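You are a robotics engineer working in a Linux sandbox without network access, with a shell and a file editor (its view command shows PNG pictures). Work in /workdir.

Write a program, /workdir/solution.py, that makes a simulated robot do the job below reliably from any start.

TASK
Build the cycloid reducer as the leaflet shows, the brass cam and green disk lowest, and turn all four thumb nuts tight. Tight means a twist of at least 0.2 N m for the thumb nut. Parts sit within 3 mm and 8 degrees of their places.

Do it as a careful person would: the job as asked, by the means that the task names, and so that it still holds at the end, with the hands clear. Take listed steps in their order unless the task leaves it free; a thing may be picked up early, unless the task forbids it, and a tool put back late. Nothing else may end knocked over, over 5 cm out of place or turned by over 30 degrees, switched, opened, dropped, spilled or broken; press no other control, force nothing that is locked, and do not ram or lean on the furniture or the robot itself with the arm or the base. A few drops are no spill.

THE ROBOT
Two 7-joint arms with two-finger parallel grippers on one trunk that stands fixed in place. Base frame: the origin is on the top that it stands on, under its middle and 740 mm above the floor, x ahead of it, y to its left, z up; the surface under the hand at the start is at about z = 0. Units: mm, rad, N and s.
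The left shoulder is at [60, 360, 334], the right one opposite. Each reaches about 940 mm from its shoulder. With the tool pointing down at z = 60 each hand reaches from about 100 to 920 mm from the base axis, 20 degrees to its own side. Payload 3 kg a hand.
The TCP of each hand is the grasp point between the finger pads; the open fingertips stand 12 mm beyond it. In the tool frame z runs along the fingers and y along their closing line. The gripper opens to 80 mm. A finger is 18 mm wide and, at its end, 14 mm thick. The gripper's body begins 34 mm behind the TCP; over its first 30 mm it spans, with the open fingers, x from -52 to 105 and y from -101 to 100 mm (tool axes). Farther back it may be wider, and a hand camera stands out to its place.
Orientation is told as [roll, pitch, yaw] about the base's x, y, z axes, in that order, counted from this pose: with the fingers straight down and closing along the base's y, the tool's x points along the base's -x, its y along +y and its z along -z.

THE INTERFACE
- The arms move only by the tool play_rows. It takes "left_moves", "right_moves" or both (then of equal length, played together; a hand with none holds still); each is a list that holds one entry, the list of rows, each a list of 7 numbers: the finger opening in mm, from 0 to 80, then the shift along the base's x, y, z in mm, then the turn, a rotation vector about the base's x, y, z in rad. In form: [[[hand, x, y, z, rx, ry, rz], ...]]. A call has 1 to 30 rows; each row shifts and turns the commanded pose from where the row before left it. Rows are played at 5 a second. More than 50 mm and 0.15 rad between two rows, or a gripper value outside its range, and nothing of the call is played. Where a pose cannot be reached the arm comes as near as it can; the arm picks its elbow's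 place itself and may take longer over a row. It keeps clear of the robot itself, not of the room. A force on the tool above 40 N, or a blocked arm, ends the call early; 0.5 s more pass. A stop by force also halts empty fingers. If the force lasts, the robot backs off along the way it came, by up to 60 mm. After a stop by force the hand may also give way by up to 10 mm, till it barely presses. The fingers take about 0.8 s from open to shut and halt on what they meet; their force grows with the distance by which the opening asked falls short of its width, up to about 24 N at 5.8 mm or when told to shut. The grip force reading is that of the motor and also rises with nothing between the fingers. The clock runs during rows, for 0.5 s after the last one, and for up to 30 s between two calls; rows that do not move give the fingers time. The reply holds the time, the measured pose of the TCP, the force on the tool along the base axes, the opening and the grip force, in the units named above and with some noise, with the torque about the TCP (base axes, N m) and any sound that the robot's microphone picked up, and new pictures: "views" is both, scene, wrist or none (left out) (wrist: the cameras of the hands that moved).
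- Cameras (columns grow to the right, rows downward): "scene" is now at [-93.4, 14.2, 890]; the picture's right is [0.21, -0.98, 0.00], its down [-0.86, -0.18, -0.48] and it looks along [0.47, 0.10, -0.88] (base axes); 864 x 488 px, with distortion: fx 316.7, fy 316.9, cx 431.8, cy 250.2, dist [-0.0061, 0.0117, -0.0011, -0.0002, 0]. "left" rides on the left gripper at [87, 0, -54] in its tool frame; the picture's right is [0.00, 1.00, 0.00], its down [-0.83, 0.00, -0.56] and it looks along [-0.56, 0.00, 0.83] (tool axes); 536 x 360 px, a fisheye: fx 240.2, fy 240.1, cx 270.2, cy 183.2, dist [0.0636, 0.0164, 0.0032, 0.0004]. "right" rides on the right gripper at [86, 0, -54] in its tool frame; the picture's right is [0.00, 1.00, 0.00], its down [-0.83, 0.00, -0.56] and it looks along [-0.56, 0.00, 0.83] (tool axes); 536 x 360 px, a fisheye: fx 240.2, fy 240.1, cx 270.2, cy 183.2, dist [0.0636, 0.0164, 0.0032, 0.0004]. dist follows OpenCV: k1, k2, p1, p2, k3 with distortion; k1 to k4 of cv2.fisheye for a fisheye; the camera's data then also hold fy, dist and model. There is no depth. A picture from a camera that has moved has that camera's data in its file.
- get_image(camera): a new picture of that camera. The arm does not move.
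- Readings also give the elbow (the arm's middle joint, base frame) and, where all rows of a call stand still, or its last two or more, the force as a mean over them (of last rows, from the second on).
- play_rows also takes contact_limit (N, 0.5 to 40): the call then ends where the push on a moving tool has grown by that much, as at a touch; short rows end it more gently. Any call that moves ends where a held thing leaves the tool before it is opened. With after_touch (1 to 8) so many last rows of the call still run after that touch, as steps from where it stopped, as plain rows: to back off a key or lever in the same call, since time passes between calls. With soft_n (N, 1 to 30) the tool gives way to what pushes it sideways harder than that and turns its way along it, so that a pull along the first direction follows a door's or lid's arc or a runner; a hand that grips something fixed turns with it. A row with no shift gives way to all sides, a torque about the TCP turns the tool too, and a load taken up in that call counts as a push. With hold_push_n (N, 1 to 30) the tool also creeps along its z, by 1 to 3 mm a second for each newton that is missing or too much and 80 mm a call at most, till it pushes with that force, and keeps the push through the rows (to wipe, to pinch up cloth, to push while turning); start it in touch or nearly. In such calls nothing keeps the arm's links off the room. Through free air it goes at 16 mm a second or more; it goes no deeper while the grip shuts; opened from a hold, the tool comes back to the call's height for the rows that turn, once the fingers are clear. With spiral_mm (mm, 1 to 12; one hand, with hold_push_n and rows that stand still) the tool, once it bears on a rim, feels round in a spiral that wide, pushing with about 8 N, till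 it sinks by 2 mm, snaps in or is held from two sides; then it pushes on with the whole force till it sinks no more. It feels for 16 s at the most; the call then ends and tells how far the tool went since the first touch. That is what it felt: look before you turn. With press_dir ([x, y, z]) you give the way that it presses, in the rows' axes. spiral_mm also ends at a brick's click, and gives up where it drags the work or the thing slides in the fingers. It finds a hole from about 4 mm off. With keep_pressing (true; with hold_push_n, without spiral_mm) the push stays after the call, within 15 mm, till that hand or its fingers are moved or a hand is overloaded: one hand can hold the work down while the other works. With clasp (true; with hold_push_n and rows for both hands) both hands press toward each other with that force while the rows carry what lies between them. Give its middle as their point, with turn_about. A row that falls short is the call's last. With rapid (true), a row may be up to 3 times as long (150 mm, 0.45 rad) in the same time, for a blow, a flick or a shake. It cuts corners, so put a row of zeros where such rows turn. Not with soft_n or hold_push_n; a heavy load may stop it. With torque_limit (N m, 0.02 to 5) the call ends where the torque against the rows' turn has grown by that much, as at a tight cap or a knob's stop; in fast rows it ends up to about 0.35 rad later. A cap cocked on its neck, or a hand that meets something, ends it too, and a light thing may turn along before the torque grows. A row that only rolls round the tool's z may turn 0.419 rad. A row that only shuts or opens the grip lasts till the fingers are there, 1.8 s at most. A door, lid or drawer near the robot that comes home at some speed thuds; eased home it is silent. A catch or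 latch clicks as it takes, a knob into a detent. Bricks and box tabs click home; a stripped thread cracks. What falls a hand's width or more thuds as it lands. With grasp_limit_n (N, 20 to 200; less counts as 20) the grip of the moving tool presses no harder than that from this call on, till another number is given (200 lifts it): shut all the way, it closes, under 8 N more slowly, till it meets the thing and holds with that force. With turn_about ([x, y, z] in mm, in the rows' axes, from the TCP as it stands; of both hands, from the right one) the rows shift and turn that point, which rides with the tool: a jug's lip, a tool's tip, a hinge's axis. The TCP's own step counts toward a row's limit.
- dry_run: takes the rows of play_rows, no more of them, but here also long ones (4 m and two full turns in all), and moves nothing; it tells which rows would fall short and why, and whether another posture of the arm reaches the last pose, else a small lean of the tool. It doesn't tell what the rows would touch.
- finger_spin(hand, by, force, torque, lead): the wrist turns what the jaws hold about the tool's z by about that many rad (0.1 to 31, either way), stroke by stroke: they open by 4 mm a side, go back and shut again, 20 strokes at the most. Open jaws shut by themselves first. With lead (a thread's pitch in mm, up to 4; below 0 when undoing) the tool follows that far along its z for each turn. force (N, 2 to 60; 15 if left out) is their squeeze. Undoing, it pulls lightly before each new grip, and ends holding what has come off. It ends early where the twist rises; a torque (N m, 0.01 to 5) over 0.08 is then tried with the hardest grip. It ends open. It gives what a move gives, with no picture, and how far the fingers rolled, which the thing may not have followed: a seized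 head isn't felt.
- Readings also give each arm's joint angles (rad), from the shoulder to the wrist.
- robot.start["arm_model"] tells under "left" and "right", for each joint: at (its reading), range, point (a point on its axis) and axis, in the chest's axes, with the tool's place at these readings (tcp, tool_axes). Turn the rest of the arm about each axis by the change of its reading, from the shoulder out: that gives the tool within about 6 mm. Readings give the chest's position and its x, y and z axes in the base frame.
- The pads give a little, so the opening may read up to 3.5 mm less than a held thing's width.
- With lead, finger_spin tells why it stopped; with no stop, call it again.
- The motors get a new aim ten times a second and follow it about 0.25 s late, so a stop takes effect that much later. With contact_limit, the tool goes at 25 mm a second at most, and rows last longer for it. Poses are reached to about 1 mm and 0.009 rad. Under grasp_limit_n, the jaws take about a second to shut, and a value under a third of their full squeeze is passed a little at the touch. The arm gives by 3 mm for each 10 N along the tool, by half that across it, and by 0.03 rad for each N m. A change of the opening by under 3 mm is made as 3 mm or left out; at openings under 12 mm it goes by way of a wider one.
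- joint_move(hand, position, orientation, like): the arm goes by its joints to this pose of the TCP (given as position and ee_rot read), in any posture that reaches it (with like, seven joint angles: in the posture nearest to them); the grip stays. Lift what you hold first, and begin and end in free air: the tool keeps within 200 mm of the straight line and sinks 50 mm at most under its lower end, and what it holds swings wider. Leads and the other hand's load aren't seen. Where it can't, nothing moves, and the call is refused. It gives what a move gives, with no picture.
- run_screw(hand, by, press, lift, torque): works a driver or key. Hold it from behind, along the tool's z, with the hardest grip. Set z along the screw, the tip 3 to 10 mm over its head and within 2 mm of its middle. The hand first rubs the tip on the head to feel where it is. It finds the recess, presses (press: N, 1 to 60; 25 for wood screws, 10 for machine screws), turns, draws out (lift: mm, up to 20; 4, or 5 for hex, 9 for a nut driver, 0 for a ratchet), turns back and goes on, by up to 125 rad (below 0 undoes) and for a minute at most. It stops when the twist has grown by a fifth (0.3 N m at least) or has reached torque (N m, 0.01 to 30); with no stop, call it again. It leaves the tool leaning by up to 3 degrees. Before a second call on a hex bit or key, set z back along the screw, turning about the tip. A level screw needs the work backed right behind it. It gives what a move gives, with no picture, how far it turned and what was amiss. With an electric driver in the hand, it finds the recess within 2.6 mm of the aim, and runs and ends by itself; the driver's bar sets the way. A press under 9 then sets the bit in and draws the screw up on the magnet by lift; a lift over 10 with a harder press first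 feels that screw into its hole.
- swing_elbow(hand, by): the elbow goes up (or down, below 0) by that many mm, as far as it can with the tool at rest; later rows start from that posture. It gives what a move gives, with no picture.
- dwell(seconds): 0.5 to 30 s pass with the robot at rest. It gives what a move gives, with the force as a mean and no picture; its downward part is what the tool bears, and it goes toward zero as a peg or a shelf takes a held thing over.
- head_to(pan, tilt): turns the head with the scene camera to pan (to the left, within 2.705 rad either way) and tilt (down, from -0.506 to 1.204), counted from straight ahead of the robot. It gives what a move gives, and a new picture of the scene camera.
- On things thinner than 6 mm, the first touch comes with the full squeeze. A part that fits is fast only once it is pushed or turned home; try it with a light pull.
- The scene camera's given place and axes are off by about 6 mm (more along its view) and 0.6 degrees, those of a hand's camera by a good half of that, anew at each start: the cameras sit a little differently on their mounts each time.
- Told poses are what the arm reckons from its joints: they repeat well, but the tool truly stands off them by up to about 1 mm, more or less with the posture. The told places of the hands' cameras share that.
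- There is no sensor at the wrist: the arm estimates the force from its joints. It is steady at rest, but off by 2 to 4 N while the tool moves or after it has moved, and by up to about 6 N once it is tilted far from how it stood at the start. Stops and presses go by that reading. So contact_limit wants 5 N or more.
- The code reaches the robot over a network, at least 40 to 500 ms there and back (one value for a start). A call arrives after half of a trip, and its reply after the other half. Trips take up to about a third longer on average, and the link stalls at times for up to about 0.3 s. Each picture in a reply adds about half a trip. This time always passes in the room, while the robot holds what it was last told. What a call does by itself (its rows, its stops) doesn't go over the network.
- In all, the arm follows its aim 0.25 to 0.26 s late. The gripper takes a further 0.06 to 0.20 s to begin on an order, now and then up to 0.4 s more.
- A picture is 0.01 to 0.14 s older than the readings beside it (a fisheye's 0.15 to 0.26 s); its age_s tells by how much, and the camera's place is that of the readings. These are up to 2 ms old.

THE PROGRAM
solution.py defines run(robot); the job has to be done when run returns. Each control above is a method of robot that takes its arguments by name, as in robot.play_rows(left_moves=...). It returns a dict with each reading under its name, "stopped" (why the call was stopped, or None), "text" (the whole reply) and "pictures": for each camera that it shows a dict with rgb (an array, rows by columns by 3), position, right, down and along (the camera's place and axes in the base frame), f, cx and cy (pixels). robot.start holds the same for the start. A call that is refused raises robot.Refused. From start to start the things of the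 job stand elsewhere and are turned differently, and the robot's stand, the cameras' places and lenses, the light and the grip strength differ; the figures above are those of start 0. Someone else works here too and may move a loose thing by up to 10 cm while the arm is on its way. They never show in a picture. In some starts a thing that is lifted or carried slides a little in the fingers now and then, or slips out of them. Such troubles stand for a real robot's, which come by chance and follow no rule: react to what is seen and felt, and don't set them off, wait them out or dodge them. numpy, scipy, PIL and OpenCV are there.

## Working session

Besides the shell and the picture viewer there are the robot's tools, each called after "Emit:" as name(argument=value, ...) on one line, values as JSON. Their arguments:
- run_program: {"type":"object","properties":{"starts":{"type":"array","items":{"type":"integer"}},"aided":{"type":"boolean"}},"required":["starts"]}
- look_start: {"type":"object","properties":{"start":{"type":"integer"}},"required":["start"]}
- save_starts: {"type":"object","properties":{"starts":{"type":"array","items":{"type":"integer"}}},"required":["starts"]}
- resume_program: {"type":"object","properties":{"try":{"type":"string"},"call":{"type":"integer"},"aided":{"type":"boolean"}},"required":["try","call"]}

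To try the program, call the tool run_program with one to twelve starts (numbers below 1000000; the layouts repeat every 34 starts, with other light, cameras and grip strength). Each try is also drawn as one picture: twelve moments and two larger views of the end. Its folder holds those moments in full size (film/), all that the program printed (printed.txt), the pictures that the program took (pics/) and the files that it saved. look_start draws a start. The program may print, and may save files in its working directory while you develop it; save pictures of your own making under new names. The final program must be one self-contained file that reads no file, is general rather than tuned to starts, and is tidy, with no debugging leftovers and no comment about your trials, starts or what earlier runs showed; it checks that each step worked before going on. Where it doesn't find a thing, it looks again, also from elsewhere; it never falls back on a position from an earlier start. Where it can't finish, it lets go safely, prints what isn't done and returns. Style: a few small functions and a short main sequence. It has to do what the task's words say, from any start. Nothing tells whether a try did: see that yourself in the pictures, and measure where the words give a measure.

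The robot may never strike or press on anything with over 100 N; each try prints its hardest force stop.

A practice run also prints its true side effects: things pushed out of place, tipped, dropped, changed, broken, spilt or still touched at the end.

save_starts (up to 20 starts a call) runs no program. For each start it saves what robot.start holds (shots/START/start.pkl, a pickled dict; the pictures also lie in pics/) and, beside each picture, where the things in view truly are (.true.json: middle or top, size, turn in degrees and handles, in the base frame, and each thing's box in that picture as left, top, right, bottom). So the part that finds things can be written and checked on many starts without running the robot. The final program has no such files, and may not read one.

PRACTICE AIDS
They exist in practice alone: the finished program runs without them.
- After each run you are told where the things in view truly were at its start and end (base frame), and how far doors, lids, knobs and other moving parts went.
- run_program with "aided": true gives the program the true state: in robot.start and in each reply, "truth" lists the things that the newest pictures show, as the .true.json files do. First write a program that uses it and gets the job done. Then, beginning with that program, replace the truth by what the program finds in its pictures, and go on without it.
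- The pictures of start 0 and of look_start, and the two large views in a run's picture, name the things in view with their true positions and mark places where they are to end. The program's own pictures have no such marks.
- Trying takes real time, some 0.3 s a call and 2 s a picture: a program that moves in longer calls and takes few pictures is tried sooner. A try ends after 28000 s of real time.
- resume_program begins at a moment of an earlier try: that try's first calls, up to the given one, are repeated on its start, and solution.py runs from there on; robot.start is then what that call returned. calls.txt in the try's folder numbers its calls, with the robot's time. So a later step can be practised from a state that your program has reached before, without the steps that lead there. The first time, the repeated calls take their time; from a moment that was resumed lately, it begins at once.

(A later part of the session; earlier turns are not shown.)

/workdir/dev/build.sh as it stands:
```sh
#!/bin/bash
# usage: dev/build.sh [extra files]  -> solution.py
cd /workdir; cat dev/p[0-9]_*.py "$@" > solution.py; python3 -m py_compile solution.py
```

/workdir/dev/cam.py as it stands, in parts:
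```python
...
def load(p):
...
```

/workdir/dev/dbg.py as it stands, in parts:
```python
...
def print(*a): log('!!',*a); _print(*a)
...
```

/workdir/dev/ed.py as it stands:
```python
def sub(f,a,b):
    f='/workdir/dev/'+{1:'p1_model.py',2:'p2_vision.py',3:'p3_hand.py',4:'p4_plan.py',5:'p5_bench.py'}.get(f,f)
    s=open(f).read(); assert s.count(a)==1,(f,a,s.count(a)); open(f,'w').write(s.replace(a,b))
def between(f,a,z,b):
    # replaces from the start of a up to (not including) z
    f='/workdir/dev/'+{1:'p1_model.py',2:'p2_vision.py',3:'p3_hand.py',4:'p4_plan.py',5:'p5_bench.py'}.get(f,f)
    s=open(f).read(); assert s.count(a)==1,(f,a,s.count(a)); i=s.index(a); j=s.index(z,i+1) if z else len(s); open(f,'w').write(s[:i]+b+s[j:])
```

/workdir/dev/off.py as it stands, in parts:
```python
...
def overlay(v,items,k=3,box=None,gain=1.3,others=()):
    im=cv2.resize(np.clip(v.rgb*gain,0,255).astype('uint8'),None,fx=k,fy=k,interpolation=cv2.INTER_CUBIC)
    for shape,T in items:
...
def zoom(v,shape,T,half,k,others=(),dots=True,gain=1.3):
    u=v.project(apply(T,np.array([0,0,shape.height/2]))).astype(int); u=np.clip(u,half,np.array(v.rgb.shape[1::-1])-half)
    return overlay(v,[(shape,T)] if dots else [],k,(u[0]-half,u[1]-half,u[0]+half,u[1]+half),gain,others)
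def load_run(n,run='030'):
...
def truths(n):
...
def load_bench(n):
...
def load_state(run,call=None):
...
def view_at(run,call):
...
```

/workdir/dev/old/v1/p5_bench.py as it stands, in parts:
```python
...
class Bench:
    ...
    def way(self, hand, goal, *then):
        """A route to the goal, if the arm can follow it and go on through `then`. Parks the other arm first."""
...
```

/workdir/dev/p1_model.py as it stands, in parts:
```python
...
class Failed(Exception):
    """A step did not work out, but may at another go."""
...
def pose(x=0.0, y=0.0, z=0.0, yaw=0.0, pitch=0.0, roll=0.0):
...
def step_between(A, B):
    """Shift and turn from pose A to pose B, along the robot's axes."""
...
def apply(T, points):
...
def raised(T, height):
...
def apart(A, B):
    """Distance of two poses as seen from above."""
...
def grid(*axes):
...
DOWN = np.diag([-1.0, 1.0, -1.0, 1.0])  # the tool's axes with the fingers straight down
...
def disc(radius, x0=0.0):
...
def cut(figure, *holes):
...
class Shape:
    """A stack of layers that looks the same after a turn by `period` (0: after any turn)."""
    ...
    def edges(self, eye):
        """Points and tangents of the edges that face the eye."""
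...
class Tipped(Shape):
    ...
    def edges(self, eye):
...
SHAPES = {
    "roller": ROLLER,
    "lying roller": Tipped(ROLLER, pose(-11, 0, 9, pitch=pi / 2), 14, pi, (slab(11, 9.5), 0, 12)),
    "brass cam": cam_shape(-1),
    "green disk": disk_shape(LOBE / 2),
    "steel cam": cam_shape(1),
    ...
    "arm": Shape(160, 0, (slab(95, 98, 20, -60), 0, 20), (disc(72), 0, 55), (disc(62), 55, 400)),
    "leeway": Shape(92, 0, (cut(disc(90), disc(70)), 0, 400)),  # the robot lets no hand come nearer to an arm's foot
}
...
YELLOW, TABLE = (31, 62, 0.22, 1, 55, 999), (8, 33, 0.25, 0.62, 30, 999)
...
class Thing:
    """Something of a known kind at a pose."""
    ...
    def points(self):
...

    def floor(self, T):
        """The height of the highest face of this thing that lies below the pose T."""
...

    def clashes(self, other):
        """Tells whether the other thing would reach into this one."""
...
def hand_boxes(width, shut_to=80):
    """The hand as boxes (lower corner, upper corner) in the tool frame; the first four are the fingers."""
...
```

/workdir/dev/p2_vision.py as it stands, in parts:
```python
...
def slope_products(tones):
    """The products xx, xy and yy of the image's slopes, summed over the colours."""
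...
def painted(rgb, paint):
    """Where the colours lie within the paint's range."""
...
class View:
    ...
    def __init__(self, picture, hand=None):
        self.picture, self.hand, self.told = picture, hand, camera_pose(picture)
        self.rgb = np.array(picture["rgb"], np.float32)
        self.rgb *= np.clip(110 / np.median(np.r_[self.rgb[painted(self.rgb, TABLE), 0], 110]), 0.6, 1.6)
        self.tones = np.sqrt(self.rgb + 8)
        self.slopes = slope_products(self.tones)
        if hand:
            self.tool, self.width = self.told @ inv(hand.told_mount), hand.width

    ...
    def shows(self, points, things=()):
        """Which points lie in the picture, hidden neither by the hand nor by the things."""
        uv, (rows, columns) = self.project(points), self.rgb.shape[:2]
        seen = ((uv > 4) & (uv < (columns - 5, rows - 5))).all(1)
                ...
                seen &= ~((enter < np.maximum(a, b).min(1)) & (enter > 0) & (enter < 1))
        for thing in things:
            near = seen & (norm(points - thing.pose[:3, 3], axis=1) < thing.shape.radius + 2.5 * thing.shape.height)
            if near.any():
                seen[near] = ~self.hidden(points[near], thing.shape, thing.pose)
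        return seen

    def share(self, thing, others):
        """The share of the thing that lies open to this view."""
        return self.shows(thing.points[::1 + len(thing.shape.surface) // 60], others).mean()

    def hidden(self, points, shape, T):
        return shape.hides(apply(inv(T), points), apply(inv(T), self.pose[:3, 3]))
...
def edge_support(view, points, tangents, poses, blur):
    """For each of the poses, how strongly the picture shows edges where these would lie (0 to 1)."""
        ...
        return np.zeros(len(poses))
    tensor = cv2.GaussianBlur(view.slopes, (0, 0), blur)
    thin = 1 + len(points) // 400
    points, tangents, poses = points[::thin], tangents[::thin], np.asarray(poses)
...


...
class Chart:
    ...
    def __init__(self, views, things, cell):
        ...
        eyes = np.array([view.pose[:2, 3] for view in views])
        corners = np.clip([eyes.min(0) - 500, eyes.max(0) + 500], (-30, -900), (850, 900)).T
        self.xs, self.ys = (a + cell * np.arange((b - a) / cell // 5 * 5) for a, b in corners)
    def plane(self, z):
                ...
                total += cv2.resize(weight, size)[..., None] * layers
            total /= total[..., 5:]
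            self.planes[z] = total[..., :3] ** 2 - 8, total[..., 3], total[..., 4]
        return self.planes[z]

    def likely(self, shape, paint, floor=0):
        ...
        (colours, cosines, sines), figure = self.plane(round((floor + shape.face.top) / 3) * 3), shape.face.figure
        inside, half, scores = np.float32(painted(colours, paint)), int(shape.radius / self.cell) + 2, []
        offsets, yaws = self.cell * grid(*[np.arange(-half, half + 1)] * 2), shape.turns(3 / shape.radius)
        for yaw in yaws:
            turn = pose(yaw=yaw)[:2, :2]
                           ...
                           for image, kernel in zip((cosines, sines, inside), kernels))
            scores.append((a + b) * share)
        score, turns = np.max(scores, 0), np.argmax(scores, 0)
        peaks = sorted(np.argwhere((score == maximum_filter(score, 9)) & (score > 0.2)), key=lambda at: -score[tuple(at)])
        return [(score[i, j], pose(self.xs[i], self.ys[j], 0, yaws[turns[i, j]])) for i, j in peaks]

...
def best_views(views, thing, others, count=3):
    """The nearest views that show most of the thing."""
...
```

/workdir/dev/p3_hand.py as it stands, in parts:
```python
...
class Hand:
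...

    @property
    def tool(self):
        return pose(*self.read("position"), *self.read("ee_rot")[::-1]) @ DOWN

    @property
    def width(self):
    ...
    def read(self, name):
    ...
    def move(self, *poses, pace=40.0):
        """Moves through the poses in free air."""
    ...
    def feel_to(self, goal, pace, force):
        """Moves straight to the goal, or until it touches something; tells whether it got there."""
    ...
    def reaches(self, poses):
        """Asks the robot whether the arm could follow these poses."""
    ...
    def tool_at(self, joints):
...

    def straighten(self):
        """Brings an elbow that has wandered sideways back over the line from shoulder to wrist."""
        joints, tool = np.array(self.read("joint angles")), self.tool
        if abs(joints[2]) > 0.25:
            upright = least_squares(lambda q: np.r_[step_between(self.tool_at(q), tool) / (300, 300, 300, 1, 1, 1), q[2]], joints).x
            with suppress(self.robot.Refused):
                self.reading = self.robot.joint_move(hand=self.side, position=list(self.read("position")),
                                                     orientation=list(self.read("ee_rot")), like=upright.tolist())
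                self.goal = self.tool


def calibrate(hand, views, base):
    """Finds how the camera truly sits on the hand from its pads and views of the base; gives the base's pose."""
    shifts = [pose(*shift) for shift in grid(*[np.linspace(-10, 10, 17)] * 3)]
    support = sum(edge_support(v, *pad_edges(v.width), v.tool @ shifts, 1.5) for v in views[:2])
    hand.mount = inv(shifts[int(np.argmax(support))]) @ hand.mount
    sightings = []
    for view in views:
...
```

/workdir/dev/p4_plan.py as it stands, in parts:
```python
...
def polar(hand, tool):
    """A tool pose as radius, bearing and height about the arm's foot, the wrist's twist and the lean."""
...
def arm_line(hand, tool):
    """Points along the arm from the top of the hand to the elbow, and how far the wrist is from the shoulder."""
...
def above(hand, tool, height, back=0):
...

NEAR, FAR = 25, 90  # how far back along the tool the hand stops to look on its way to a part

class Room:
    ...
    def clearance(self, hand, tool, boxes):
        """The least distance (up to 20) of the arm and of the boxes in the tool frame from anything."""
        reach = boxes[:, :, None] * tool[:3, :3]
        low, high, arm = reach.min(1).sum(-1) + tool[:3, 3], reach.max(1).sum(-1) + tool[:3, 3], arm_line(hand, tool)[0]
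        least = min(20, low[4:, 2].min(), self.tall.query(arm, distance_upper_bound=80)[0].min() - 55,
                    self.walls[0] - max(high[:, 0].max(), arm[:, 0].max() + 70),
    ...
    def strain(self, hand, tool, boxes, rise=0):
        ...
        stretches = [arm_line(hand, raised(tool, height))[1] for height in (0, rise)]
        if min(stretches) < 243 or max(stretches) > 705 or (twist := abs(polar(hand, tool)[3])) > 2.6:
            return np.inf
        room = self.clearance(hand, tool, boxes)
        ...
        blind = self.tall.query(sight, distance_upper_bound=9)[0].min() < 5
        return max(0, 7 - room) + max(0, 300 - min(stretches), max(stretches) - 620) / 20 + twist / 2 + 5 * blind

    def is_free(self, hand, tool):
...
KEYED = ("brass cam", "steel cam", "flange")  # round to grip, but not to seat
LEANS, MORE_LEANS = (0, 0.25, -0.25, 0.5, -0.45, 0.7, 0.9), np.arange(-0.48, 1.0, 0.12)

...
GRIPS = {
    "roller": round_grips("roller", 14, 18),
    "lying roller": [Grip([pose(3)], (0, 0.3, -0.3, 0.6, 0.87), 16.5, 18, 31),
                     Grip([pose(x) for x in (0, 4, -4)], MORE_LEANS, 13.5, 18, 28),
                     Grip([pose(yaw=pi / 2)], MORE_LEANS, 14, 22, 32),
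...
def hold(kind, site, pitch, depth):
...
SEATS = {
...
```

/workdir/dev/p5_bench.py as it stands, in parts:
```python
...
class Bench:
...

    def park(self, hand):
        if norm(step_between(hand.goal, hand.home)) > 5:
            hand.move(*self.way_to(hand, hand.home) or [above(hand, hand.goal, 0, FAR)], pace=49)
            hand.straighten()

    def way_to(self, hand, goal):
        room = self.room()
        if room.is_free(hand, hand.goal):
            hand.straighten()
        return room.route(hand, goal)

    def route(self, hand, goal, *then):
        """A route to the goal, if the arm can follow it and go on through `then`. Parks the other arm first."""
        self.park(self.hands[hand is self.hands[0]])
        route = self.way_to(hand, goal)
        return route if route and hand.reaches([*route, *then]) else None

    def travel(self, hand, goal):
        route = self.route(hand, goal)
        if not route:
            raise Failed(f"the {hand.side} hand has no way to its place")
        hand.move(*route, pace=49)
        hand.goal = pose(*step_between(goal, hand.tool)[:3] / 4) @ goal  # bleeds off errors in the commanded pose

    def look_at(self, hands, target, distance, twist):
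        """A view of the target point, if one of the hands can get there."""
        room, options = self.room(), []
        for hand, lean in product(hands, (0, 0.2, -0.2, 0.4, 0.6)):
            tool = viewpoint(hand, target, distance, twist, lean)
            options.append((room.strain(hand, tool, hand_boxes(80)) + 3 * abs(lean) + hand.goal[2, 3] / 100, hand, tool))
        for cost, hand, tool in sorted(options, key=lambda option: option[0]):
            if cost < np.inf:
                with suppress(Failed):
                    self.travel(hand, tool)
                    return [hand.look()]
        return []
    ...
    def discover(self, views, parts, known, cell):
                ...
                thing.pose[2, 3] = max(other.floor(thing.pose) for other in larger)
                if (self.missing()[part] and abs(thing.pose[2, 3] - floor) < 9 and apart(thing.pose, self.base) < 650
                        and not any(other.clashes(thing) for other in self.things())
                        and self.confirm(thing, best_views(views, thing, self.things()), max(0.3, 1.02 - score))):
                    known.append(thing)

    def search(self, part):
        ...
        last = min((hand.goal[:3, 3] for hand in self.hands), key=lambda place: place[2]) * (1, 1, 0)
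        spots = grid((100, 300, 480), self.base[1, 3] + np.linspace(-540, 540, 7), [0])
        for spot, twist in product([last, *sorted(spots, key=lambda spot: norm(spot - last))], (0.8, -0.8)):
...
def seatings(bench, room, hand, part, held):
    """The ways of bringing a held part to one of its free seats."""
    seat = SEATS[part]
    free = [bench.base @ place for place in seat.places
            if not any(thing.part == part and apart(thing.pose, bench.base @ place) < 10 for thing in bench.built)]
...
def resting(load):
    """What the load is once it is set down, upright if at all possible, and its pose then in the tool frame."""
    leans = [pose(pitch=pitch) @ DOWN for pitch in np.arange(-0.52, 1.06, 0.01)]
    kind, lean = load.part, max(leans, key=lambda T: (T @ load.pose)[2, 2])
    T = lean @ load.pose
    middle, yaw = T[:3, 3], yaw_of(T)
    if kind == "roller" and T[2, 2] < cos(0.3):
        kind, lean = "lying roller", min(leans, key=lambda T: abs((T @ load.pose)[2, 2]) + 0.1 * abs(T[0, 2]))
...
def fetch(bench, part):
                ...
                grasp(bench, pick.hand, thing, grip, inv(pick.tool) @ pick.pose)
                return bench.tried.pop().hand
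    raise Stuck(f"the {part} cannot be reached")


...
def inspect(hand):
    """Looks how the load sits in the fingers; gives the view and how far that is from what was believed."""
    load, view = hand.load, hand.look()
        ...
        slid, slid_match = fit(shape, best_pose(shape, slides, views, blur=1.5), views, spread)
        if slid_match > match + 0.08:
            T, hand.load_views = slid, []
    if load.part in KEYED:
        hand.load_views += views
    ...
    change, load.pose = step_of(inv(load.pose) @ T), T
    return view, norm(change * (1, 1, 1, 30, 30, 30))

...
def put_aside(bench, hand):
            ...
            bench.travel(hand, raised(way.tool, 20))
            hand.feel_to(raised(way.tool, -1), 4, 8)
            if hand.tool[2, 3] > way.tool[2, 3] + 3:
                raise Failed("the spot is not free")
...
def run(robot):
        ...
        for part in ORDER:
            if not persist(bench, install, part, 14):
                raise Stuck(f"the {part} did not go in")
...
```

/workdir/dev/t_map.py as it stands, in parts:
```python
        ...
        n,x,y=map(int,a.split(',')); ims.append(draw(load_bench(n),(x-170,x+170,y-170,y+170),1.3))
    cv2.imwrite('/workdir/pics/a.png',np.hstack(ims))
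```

```bash
cd /workdir/dev; mkdir -p old/v3; cp p[0-9]_*.py old/v3/; cat > /tmp/e1.py <<'E'
exec(open('/workdir/dev/ed.py').read())
# occlusion by the line of sight
sub(2,'''        for thing in things:
            near = seen & (norm(points - thing.pose[:3, 3], axis=1) < thing.shape.radius + 2.5 * thing.shape.height)
            if near.any():
                seen[near] = ~self.hidden(points[near], thing.shape, thing.pose)
        return seen
''','''        for thing in things:
            near = seen & (self.off_sight(points, thing) < np.hypot(thing.shape.radius, thing.shape.height / 2))
            if near.any():
                seen[near] = ~self.hidden(points[near], thing.shape, thing.pose)
        return seen

    def off_sight(self, points, thing):
        """How far the middle of the thing lies from the lines of sight through the points."""
        rays = points - self.pose[:3, 3]
        return norm(np.cross(rays, thing.middle - self.pose[:3, 3]), axis=-1) / norm(rays, axis=-1)
''')
sub(1,'''    def floor(self, T):''','''    @property
    def middle(self):
        return self.pose[:3, 3] + self.pose[:3, 2] * self.shape.height / 2

    def floor(self, T):''')
# memory
sub(2,'''    tensor = cv2.GaussianBlur(view.slopes, (0, 0), blur)
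    thin''','''    if len(poses) > 500:
        return np.concatenate([edge_support(view, points, tangents, poses[k:k + 500], blur) for k in range(0, len(poses), 500)])
    tensor = cv2.GaussianBlur(view.slopes, (0, 0), blur)
    thin''')
sub(2,'''int(shape.radius / self.cell) + 2, []
        offsets, yaws = self.cell * grid(*[np.arange(-half, half + 1)] * 2), shape.turns(3 / shape.radius)
        for yaw in yaws:''','''int(shape.radius / self.cell) + 2
        offsets, score, yaws = self.cell * grid(*[np.arange(-half, half + 1)] * 2), 0 * inside, 0 * inside
        for yaw in shape.turns(3 / shape.radius):''')
sub(2,"inside, half, scores = ","inside, half = ")
sub(2,'''            scores.append((a + b) * share)
        score, turns = np.max(scores, 0), np.argmax(scores, 0)
''','''            yaws[(a + b) * share > score] = yaw
            score = np.maximum(score, (a + b) * share)
''')
sub(2,"yaws[turns[i, j]]","yaws[i, j]")
sub(2,"(-30, -900), (850, 900)","(-90, -1000), (850, 1000)")
# straighten in steps
between(3,'    def straighten(self):','def calibrate','''    def straighten(self):
        """Brings an elbow that has wandered sideways back over the line from shoulder to wrist, little by little."""
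        joints, tool = np.array(self.read("joint angles")), self.tool
        place = {"position": list(self.read("position")), "orientation": list(self.read("ee_rot"))}
        for swing in np.linspace(joints[2], 0, 2 + int(abs(joints[2]) / 0.4))[1:] if abs(joints[2]) > 0.25 else ():
            joints = least_squares(lambda q: np.r_[step_between(self.tool_at(q), tool) / (300, 300, 300, 1, 1, 1),
                                                   q[2] - swing], joints).x
            try:
                self.reading = self.robot.joint_move(hand=self.side, like=joints.tolist(), **place)
            except self.robot.Refused:
                break
            self.goal = self.tool
            if self.reading["stopped"]:
                break


''')
sub(1,'''"leeway": Shape(92, 0, (cut(disc(90), disc(70)), 0, 400)),''','''"leeway": Shape(84, 0, (cut(disc(82), disc(62)), 0, 400)),''')
sub(4,'''        if min(stretches) < 243 or max(stretches) > 705 or (twist := abs(polar(hand, tool)[3])) > 2.6:
''','''        twist, sideways = abs(polar(hand, tool)[3:5])
        if min(stretches) < 243 or max(stretches) > 705 or twist > 2.6:
''')
sub(4,'''        return max(0, 7 - room) + max(0, 300 - min(stretches), max(stretches) - 620) / 20 + twist / 2 + 5 * blind
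''','''        cramp = max(0, 7 - room) + max(0, 300 - min(stretches), max(stretches) - 620) / 20
        return cramp + twist / 2 + 3 * sideways + 5 * blind
''')
sub(4,"LEANS, MORE_LEANS = (0, 0.25, -0.25, 0.5, -0.45, 0.7, 0.9), ","LEANS, MORE_LEANS = (0, 0.25, -0.25, 0.5, 0.7, 0.9), ")
sub(4,'''[Grip([pose(3)], (0, 0.3, -0.3, 0.6, 0.87), 16.5, 18, 31),
''','''[Grip([pose(3)], (0.87, 0.93), 16.5, 18, 31),  # leans enough to stand it up
                     Grip([pose(3)], (0, 0.3, -0.3, 0.6), 16.5, 18, 31),
''')
# routes in stages near the wall
between(5,'    def park(self, hand):','    def look_at','''    def park(self, hand):
        if norm(step_between(hand.goal, hand.home)) > 5:
            self.follow(hand, self.way_to(hand, hand.home) or [above(hand, hand.goal, 0, FAR)])
            self.straighten(hand)

    def straighten(self, hand):
        if self.room().is_free(hand, hand.goal):
            hand.straighten()

    def way_to(self, hand, goal):
        self.straighten(hand)
        return self.room().route(hand, goal)

    def follow(self, hand, route):
        """Moves along the route; next to the wall in short stages, so that the elbow can't wander into it."""
        stage = 6 if hand.shoulder[1] - self.walls[1] < 300 else len(route)
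        for first in range(0, len(route), stage):
            if first:
                self.straighten(hand)
            hand.move(*route[first:first + stage], pace=49)

    def route(self, hand, goal, *then):
        """A route to the goal, if the arm can follow it and go on through `then`. Parks the other arm first."""
        self.park(self.hands[hand is self.hands[0]])
        route = self.way_to(hand, goal)
        return route if route and hand.reaches([*route, *then]) else None

    def travel(self, hand, goal):
        route = self.route(hand, goal)
        if not route:
            raise Failed(f"the {hand.side} hand has no way to its place")
        self.follow(hand, route)
        hand.goal = pose(*step_between(goal, hand.tool)[:3] / 4) @ goal  # bleeds off errors in the commanded pose

''')
sub(5,'''                if (self.missing()[part] and abs(thing.pose[2, 3] - floor) < 9 and apart(thing.pose, self.base) < 650
                        and not any(other.clashes(thing) for other in self.things())
                        and self.confirm(thing, best_views(views, thing, self.things()), max(0.3, 1.02 - score))):
                    known.append(thing)
''','''                if (self.missing()[part] and abs(thing.pose[2, 3] - floor) < 9 and apart(thing.pose, self.base) < 750
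                        and not any(other.clashes(thing) for other in self.things())):
                    apart_from = [view for view in views if not self.in_line(view, thing)]
                    if apart_from and self.confirm(thing, best_views(apart_from, thing, self.things()), max(0.3, 1.02 - score)):
                        known.append(thing)

    def in_line(self, view, thing):
        """Tells whether the view shows a known part just where the top of the thing would be."""
        top = thing.pose[:3, 3] + (0, 0, thing.shape.face.top)
        return any(view.off_sight(top, other) < min(other.shape.radius + 2, 30) for other in self.loose + self.built)
''')
sub(5,"grid((100, 300, 480), ","grid((30, 200, 360, 500), ")
sub(5,'''    seat = SEATS[part]
    free = [bench''','''    seat, pitches, (pitch, roll) = SEATS[part], GRIPS[part][0].pitches, np.arcsin(inv(held)[2, :2])
    if not min(pitches) - 0.12 < pitch < max(pitches) + 0.12 or abs(roll) > 0.12:
        return []
    free = [bench''')
sub(5,'''    leans = [pose(pitch=pitch) @ DOWN for pitch in np.arange(-0.52, 1.06, 0.01)]
''','''    leans = [T for T in (pose(pitch=pitch) @ DOWN for pitch in np.arange(-0.6, 1.1, 0.01))
             if extent(hand_boxes(0)[4:], T)[0][:, 2].min() > apply(T, load.points)[:, 2].min() + 2]
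''')
sub(5,"T[2, 2] < cos(0.3):","T[2, 2] < cos(0.36):")
sub(4,'''        reach = boxes[:, :, None] * tool[:3, :3]
        low, high, arm = reach.min(1).sum(-1) + tool[:3, 3], reach.max(1).sum(-1) + tool[:3, 3], arm_line(hand, tool)[0]
''','''        (low, high), arm = extent(boxes, tool), arm_line(hand, tool)[0]
''')
sub(4,'''NEAR, FAR = 25, 90''','''def extent(boxes, tool):
    """The least and the greatest coordinates of each of the boxes that ride on the tool."""
    reach = boxes[:, :, None] * tool[:3, :3]
    return reach.min(1).sum(-1) + tool[:3, 3], reach.max(1).sum(-1) + tool[:3, 3]


NEAR, FAR = 25, 90''')
sub(5,'''        if slid_match > match + 0.08:
            T, hand.load_views = slid, []
''','''        if slid_match > max(match + 0.1, 0.6):
            T, match, hand.load_views = slid, slid_match, []
''')
sub(5,'''    """Looks how the load sits in the fingers; gives the view and how far that is from what was believed."""''',
'''    """Looks how the load sits in the fingers; gives the view and how far that is from what was believed, if it shows."""''')
sub(5,'''    return view, norm(change * (1, 1, 1, 30, 30, 30))''','''    return view, norm(change * (1, 1, 1, 30, 30, 30)) if match > 0.35 else np.inf''')
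sub(5,'''            hand.feel_to(raised(way.tool, -1), 4, 8)
            if hand.tool[2, 3] > way.tool[2, 3] + 3:''','''            hand.feel_to(raised(way.tool, -6), 3, 7)
            if hand.tool[2, 3] > way.tool[2, 3] + 15:''')
sub(5,"install, part, 14","install, part, 20")
E
python3 /tmp/e1.py; cd ..; dev/build.sh dev/dbg.py; cat dev/t_plan.py dev/t_det.py; ls dev/bench | head -50
```

```text
from off import *
# offline: planning with no dry runs
for n in map(int,sys.argv[1:]):
    t=time.time(); B=load_bench(n); out=[]
    for part in ORDER:
        wanted=sorted((x for x in B.loose if x.part==part),key=lambda x:(x.kind==part,apart(x.pose,B.base)))
        if not wanted: out.append(f'MISSING {part}'); continue
        for th in wanted:
            p=plans_for(B,th,GRIPS[th.kind][0],True)
            if p: break
        if p:
            a,e=p[0].picks[0],p[0].ends[0]; lean=np.arccos(np.clip(-a.tool[2,2],-1,1))
            if p[0].cost>11: out.append(f"{th.kind[:3]}{a.hand.side[0].upper()}{p[0].cost:.0f}"+(f"/{lean:.1f}" if lean>.01 else ''))
            place=raised(e.pose,-SEATS[part].drop)
        else:
            th=wanted[0]; gi,q=next(((i,q) for i,g in enumerate(GRIPS[th.kind]) for q in [plans_for(B,th,g,False)] if q),(0,None)); r=min(norm(th.pose[:2,3]-h.shoulder) for h in B.hands)
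            out.append(f"[{th.kind} r{r:.0f} "+(f"g{gi} {q[0].picks[0].hand.side[0]} {q[0].cost:.0f} n{sum(len(x.picks) for x in q)}]" if q else f'NONE {th.pose[:2,3]}]'))
            place=[B.base@P for P in SEATS[part].places if not any(x.part==part and apart(x.pose,B.base@P)<10 for x in B.built)][0]
        B.loose.remove(th); B.built.append(Thing(part,place))
    print('L',n,' '.join(out),round(time.time()-t),'s',flush=True)
from off import *
from collections import defaultdict
R={int(d.split('start')[-1]):d.split('/')[-1] for d in glob.glob('../runs/03[45]_*')}
for n in map(int,sys.argv[1:]):
    old=load_bench(n); tr=truths(n)
    if n in R: B=load_state(R[n]); V=[B.view(f) for f in B.files[:20]]
    else:
        B=load_bench(n); B.hands,(a,b)=load_run(n); V=a[:10]+b[:10]
    B.loose=[]; B.fixed=[t for t in B.fixed if t.kind not in FURNITURE]
    ms={}; conf=Bench.confirm
    def fit2(shape,guess,*a,_f=globals().get('_fit') or fit,**k):
        T,m=_f(shape,guess,*a,**k); ms[T.tobytes()]=m; return T,m
    import off; off.__dict__.setdefault('_fit',off.fit); _fit=off._fit; off.fit=fit2
    B.notice(V); out=[]
    for t in B.loose+B.fixed[4:]:
        m=ms[t.pose.tobytes()]; d=min([norm(t.pose[:3,3]-o.pose[:3,3]) for o in old.loose+old.fixed if o.kind==t.kind]+[999])
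        if d>3 and t.kind!='leaflet' or m<.5: out.append(f"{'NEW ' if d>3 else ''}{t.kind}{t.pose[:3,3].round()} {m:.2f}")
    # false candidates that would pass if one of each kind were missing
    k0=len(B.loose); B.missing=lambda:Counter(list(PARTS)); B.discover(V,PARTS,B.loose,1.5)
    out+=[f"FALSE {t.kind}{t.pose[:3,3].round()} {ms[t.pose.tobytes()]:.2f}" for t in B.loose[k0:]]
    print(n,k0,len(B.fixed),' '.join(out),flush=True)
bench1.pkl
bench10.pkl
bench11.pkl
bench12.pkl
bench13.pkl
bench14.pkl
bench15.pkl
bench16.pkl
bench17.pkl
bench18.pkl
bench19.pkl
bench2.pkl
bench20.pkl
bench21.pkl
bench22.pkl
bench23.pkl
bench24.pkl
bench25.pkl
bench26.pkl
bench27.pkl
bench28.pkl
bench29.pkl
bench3.pkl
bench30.pkl
bench31.pkl
bench32.pkl
bench33.pkl
bench4.pkl
bench5.pkl
bench6.pkl
bench7.pkl
bench8.pkl
bench9.pkl
```

```bash
cd /workdir/dev; cat > /tmp/e2.py <<'E'
exec(open('/workdir/dev/ed.py').read())
sub(5,'''            bench.tried.pop()
            continue
''','''            continue
''')
E
python3 /tmp/e2.py; cat > t_ph.py <<'E'
from off import *
import resource
for run,pics in [('039_start35',(240,247,250,280,290,295,298,303,307,313,317,332,339,343,348,352)),('039_start59',(314,318,323))]:
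  for pic in pics:
    B,v=view_at(run,pic); tr=[t['centre'] for t in truths(int(run.split('start')[1])%34)]
    B.loose=[t for t in B.loose if t.part!='roller']; k=len(B.loose)
    B.discover([v],PARTS,B.loose,1.5); print(run,pic,[(t.kind,t.pose[:3,3].round()) for t in B.loose[k:]],flush=True)
print(resource.getrusage(0).ru_maxrss/1e3)
E
(python3 t_ph.py > /tmp/o1 2>&1 &) ; /usr/bin/time -v python3 t_det.py 1 18 2 13 20 6 25 2>&1 | grep -v "^\s" ; cat /tmp/o1
```

```text
bash: line 237: /usr/bin/time: No such file or directory
```

```bash
cd /workdir/dev; time python3 t_det.py 1 18 2 13 20 6 25; cat /tmp/o1
```

```text
1 19 6 
18 18 6 roller[ 302. -315.   -0.] 0.38
2 19 6 roller[ 475. -179.    0.] 0.36 roller[ 514. -252.   -0.] 0.36
13 19 6 
20 19 6 
6 19 6 
25 19 6 
039_start35 240 [('roller', array([ 192., -232.,   -0.])), ('roller', array([ -55., -197.,    0.]))]
039_start35 247 [('roller', array([ 192., -231.,    0.])), ('roller', array([ -55., -197.,    0.]))]
039_start35 250 [('roller', array([ -57., -197.,   -0.])), ('roller', array([419., 199.,   0.]))]
039_start35 280 []
039_start35 290 []
039_start35 295 []
039_start35 298 [('roller', array([ 69., 104.,  -0.]))]
039_start35 303 []
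039_start35 307 []
039_start35 313 []
039_start35 317 []
039_start35 332 []
039_start35 339 []
039_start35 343 []
039_start35 348 []
039_start35 352 [('roller', array([ -58., -198.,    0.]))]
039_start59 314 []
039_start59 318 [('roller', array([ 314., -125.,    6.]))]
039_start59 323 [('lying roller', array([ 316., -155.,    6.]))]
259.792
real	7m55.356s
user	9m39.582s
sys	0m5.551s
```

```bash
cd /workdir/dev; cat > /tmp/t.py <<'E'
import sys; sys.path.insert(0,'/workdir/dev')
from off import *
cases=[('039_start35',250,'roller',419,199,0),('039_start35',298,'roller',69,104,0),('039_start59',318,'roller',314,-125,6)]
ims=[]
for run,pic,kind,x,y,z in cases:
    B,v=view_at(run,pic); S=SHAPES[kind]
    T=pose(x,y,z); print(len(v.edges(S,T,B.things())[0]),len(v.edges(S,T)[0]),norm(v.pose[:3,3]-T[:3,3]),v.pose[:3,3])
    ims.append(zoom(v,S,T,45,4,B.things()))
cv2.imwrite('/workdir/pics/a.png',np.hstack(ims))
E
python3 /tmp/t.py
```

```text
57 198 461.8292073127124 [ 98.99  20.81 281.3 ]
52 196 480.77103484602844 [467.27 250.7  225.83]
29 198 395.0669187115784 [308.26 199.92 230.65]
```

View /workdir/pics/a.png

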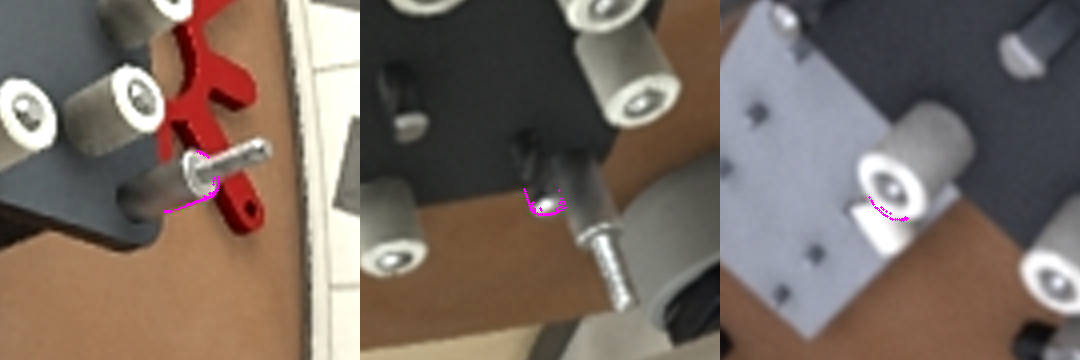

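```bash
cd /workdir/dev; cat > /tmp/e2.py <<'E'
exec(open('/workdir/dev/ed.py').read())
between(5,'                    apart_from = [view','    def search','''                    clear = [view for view in views if thing.shape.radius > 30 or not self.misleads(view, thing)]
                    if clear and self.confirm(thing, best_views(clear, thing, self.things()), max(0.3, 1.02 - score)):
                        known.append(thing)

    def misleads(self, view, thing):
        """Tells whether the thing would be largely hidden in the view, or show just where a known part does."""
        top = thing.pose[:3, 3] + (0, 0, thing.shape.face.top)
        return view.share(thing, self.things()) < 0.55 or any(view.off_sight(top, other) < min(other.shape.radius + 2, 30)
                                                              for other in self.loose + self.built)

''')
E
python3 /tmp/e2.py; cat > t_stand.py <<'E'
from off import *
B=load_bench(20); h=B.hands[0]
for g in GRIPS['lying roller'][:2]:
  for p in g.pitches:
    for dz in (0,-2,2):
        held=pose(z=dz)@hold('lying roller',g.sites[0],p,g.depth)
        load=Thing('roller',held@SHAPES['lying roller'].turn); k,H=resting(load); tool=inv(H)
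        print(p,dz,k,'lean',round(np.arcsin(tool[2,0]),2),'tcp z',tool[2,3].round(1),'tilt',np.arccos((tool@load.pose)[2,2]).round(2),'low',extent(hand_boxes(28),tool)[0][:,2].round(1))
E
python3 t_stand.py; (python3 t_plan.py 2 7 8 > /tmp/o1 2>&1 &); python3 t_plan.py 20 24 31; cat /tmp/o1
```

```text
0.87 0 roller lean -0.53 tcp z 19.1 tilt 0.17 low [ 4.2  4.2 18.7 18.7 37.8 67.7  3.  41.4 74.5]
0.87 -2 roller lean -0.52 tcp z 17.5 tilt 0.18 low [ 2.6  2.6 17.2 17.2 36.5 66.1  2.6 40.7 73.7]
0.87 2 roller lean -0.55 tcp z 20.5 tilt 0.15 low [ 5.6  5.6 19.9 19.9 38.5 69.   2.  40.9 74.3]
0.93 0 roller lean -0.53 tcp z 18.4 tilt 0.11 low [ 3.5  3.5 18.  18.  37.1 67.   2.3 40.7 73.8]
0.93 -2 roller lean -0.51 tcp z 16.9 tilt 0.13 low [ 2.1  2.1 16.8 16.8 36.4 65.6  3.3 41.1 74. ]
0.93 2 roller lean -0.54 tcp z 20.0 tilt 0.1 low [ 5.1  5.1 19.5 19.5 38.3 68.5  2.7 41.3 74.6]
0 0 lying roller lean 0.0 tcp z 13.5 tilt 1.57 low [  1.5   1.5  19.5  19.5  47.5  57.5  60.5  81.5 103.5]
0 -2 lying roller lean 0.0 tcp z 11.5 tilt 1.57 low [ -0.5  -0.5  17.5  17.5  45.5  55.5  58.5  79.5 101.5]
0 2 lying roller lean 0.0 tcp z 15.5 tilt 1.57 low [  3.5   3.5  21.5  21.5  49.5  59.5  62.5  83.5 105.5]
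0.3 0 lying roller lean 0.3 tcp z 15.6 tilt 1.57 low [ 1.5  1.5 18.1 18.1 41.9 42.  81.8 86.8 88.6]
0.3 -2 lying roller lean 0.3 tcp z 13.7 tilt 1.57 low [-0.4 -0.4 16.2 16.2 40.  40.1 79.9 84.9 86.7]
0.3 2 lying roller lean 0.3 tcp z 17.5 tilt 1.57 low [ 3.4  3.4 20.  20.  43.8 43.9 83.7 88.7 90.5]
-0.3 0 lying roller lean -0.3 tcp z 15.6 tilt 1.57 low [ 1.5  1.5 18.1 18.1 41.9 63.8 27.4 59.3 88.6]
-0.3 -2 lying roller lean -0.3 tcp z 13.7 tilt 1.57 low [-0.4 -0.4 16.2 16.2 40.  61.9 25.5 57.4 86.7]
-0.3 2 lying roller lean -0.3 tcp z 17.5 tilt 1.57 low [ 3.4  3.4 20.  20.  43.8 65.7 29.3 61.2 90.5]
0.6 0 lying roller lean 0.6 tcp z 16.5 tilt 1.57 low [ 1.5  1.5 15.2 15.2 32.7 22.8 95.9 84.4 65.9]
0.6 -2 lying roller lean 0.6 tcp z 14.8 tilt 1.57 low [-0.2 -0.2 13.5 13.5 31.  21.2 94.3 82.8 64.2]
0.6 2 lying roller lean 0.6 tcp z 18.1 tilt 1.57 low [ 3.1  3.1 16.8 16.8 34.3 24.5 97.6 86.1 67.5]
L 20 rolR12/0.7 [lying roller r171 g1 l 5 n2] [green disk r183 g0 r 2 n8] 44 s
L 24 rolR12/0.7 rolL11/0.3 braR13/0.3 [yellow disk r215 g1 l 6 n17] 76 s
L 31 braL14/0.5 nutR15/0.9 57 s
L 2 rolL25/0.9 braL11/0.3 [green disk r205 g0 r 1 n9] [steel cam r350 g0 r 14 n7] 57 s
L 7 rolR11/0.9 [roller r194 g1 l 5 n21] [brass cam r281 g0 l 10 n4] 71 s
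```

```bash
cd /workdir/dev; cat > /tmp/e2.py <<'E'
exec(open('/workdir/dev/ed.py').read())
sub(5,"[:, 2].min() + 2]","[:, 2].min() + 6]")
sub(5,"raised(way.tool, -6)","raised(way.tool, -5)")
sub(4,"(0.87, 0.93), 16.5","(0.87, 0.8), 16.5")
E
python3 /tmp/e2.py; cat > t_mem.py <<'E'
from off import *
import resource
n=int(sys.argv[1]); R={int(d.split('start')[-1]):d.split('/')[-1] for d in glob.glob('../runs/03[45]_*')}
m=lambda:print(resource.getrusage(0).ru_maxrss/1e3,time.process_time()); m()
if n in R: B=load_state(R[n]); V=[B.view(f) for f in B.files[:20]]
else:
    B=load_bench(n); B.hands,(a,b)=load_run(n); V=a[:10]+b[:10]
m(); B.loose=[]; B.fixed=[t for t in B.fixed if t.kind not in FURNITURE]
B.notice(V); m(); print(B.missing())
E
python3 t_mem.py 1 & python3 t_mem.py 18; wait; free -m; cat /tmp/o1
```

```text
168.504 0.502136776
279.628 0.821294881
474.788 26.442253277
Counter()
168.428 0.503801309
279.672 0.81645266
485.396 27.536592519
Counter({'nut': 1})
               total        used        free      shared  buff/cache   available
Mem:            3984         343        3487          13         378        3641
Swap:              0           0           0
L 2 rolL25/0.9 braL11/0.3 [green disk r205 g0 r 1 n9] [steel cam r350 g0 r 14 n7] 57 s
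L 7 rolR11/0.9 [roller r194 g1 l 5 n21] [brass cam r281 g0 l 10 n4] 71 s
L 8 rolL12/0.5 rolR20/0.9 braL13/0.5 60 s
```

```bash
cd /workdir/dev; cat > /tmp/e2.py <<'E'
exec(open('/workdir/dev/ed.py').read())
sub(2,'''        self.rgb = np.array(picture["rgb"], np.float32)
        self.rgb *= np.clip(110 / np.median(np.r_[self.rgb[painted(self.rgb, TABLE), 0], 110]), 0.6, 1.6)
        self.tones = np.sqrt(self.rgb + 8)
        self.slopes = slope_products(self.tones)
''','''        rgb = np.array(picture["rgb"], np.float32)
        rgb *= np.clip(110 / np.median(np.r_[rgb[painted(rgb, TABLE), 0], 110]), 0.6, 1.6)
        self.tones = np.sqrt(rgb + 8)
''')
sub(2,"self.rgb.shape[:2]","self.tones.shape[:2]")
sub(2,"cv2.GaussianBlur(view.slopes, (0, 0), blur)","cv2.GaussianBlur(slope_products(view.tones), (0, 0), blur)")
sub(2,'''            total /= total[..., 5:]
            self.planes[z] = total[..., :3] ** 2 - 8, total[..., 3], total[..., 4]
        return self.planes[z]
''','''            self.planes[z] = np.float16(total[..., :5] / total[..., 5:])
        return np.float32(self.planes[z][..., :3]) ** 2 - 8, *np.float32(np.moveaxis(self.planes[z][..., 3:], 2, 0))
''')
s=open('off.py').read().replace('v.rgb*gain','(v.tones**2-8)*gain').replace('v.rgb.shape','v.tones.shape'); open('off.py','w').write(s)
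E
python3 /tmp/e2.py; python3 t_mem.py 1 & python3 t_mem.py 20; wait; cd ..; dev/build.sh dev/dbg.py
```

```text
168.432 0.489540777
178.316 0.759217983
326.92 24.074892285
Counter()
168.284 0.50627285
178.084 0.749011796
341.892 26.168598967
Counter()
```

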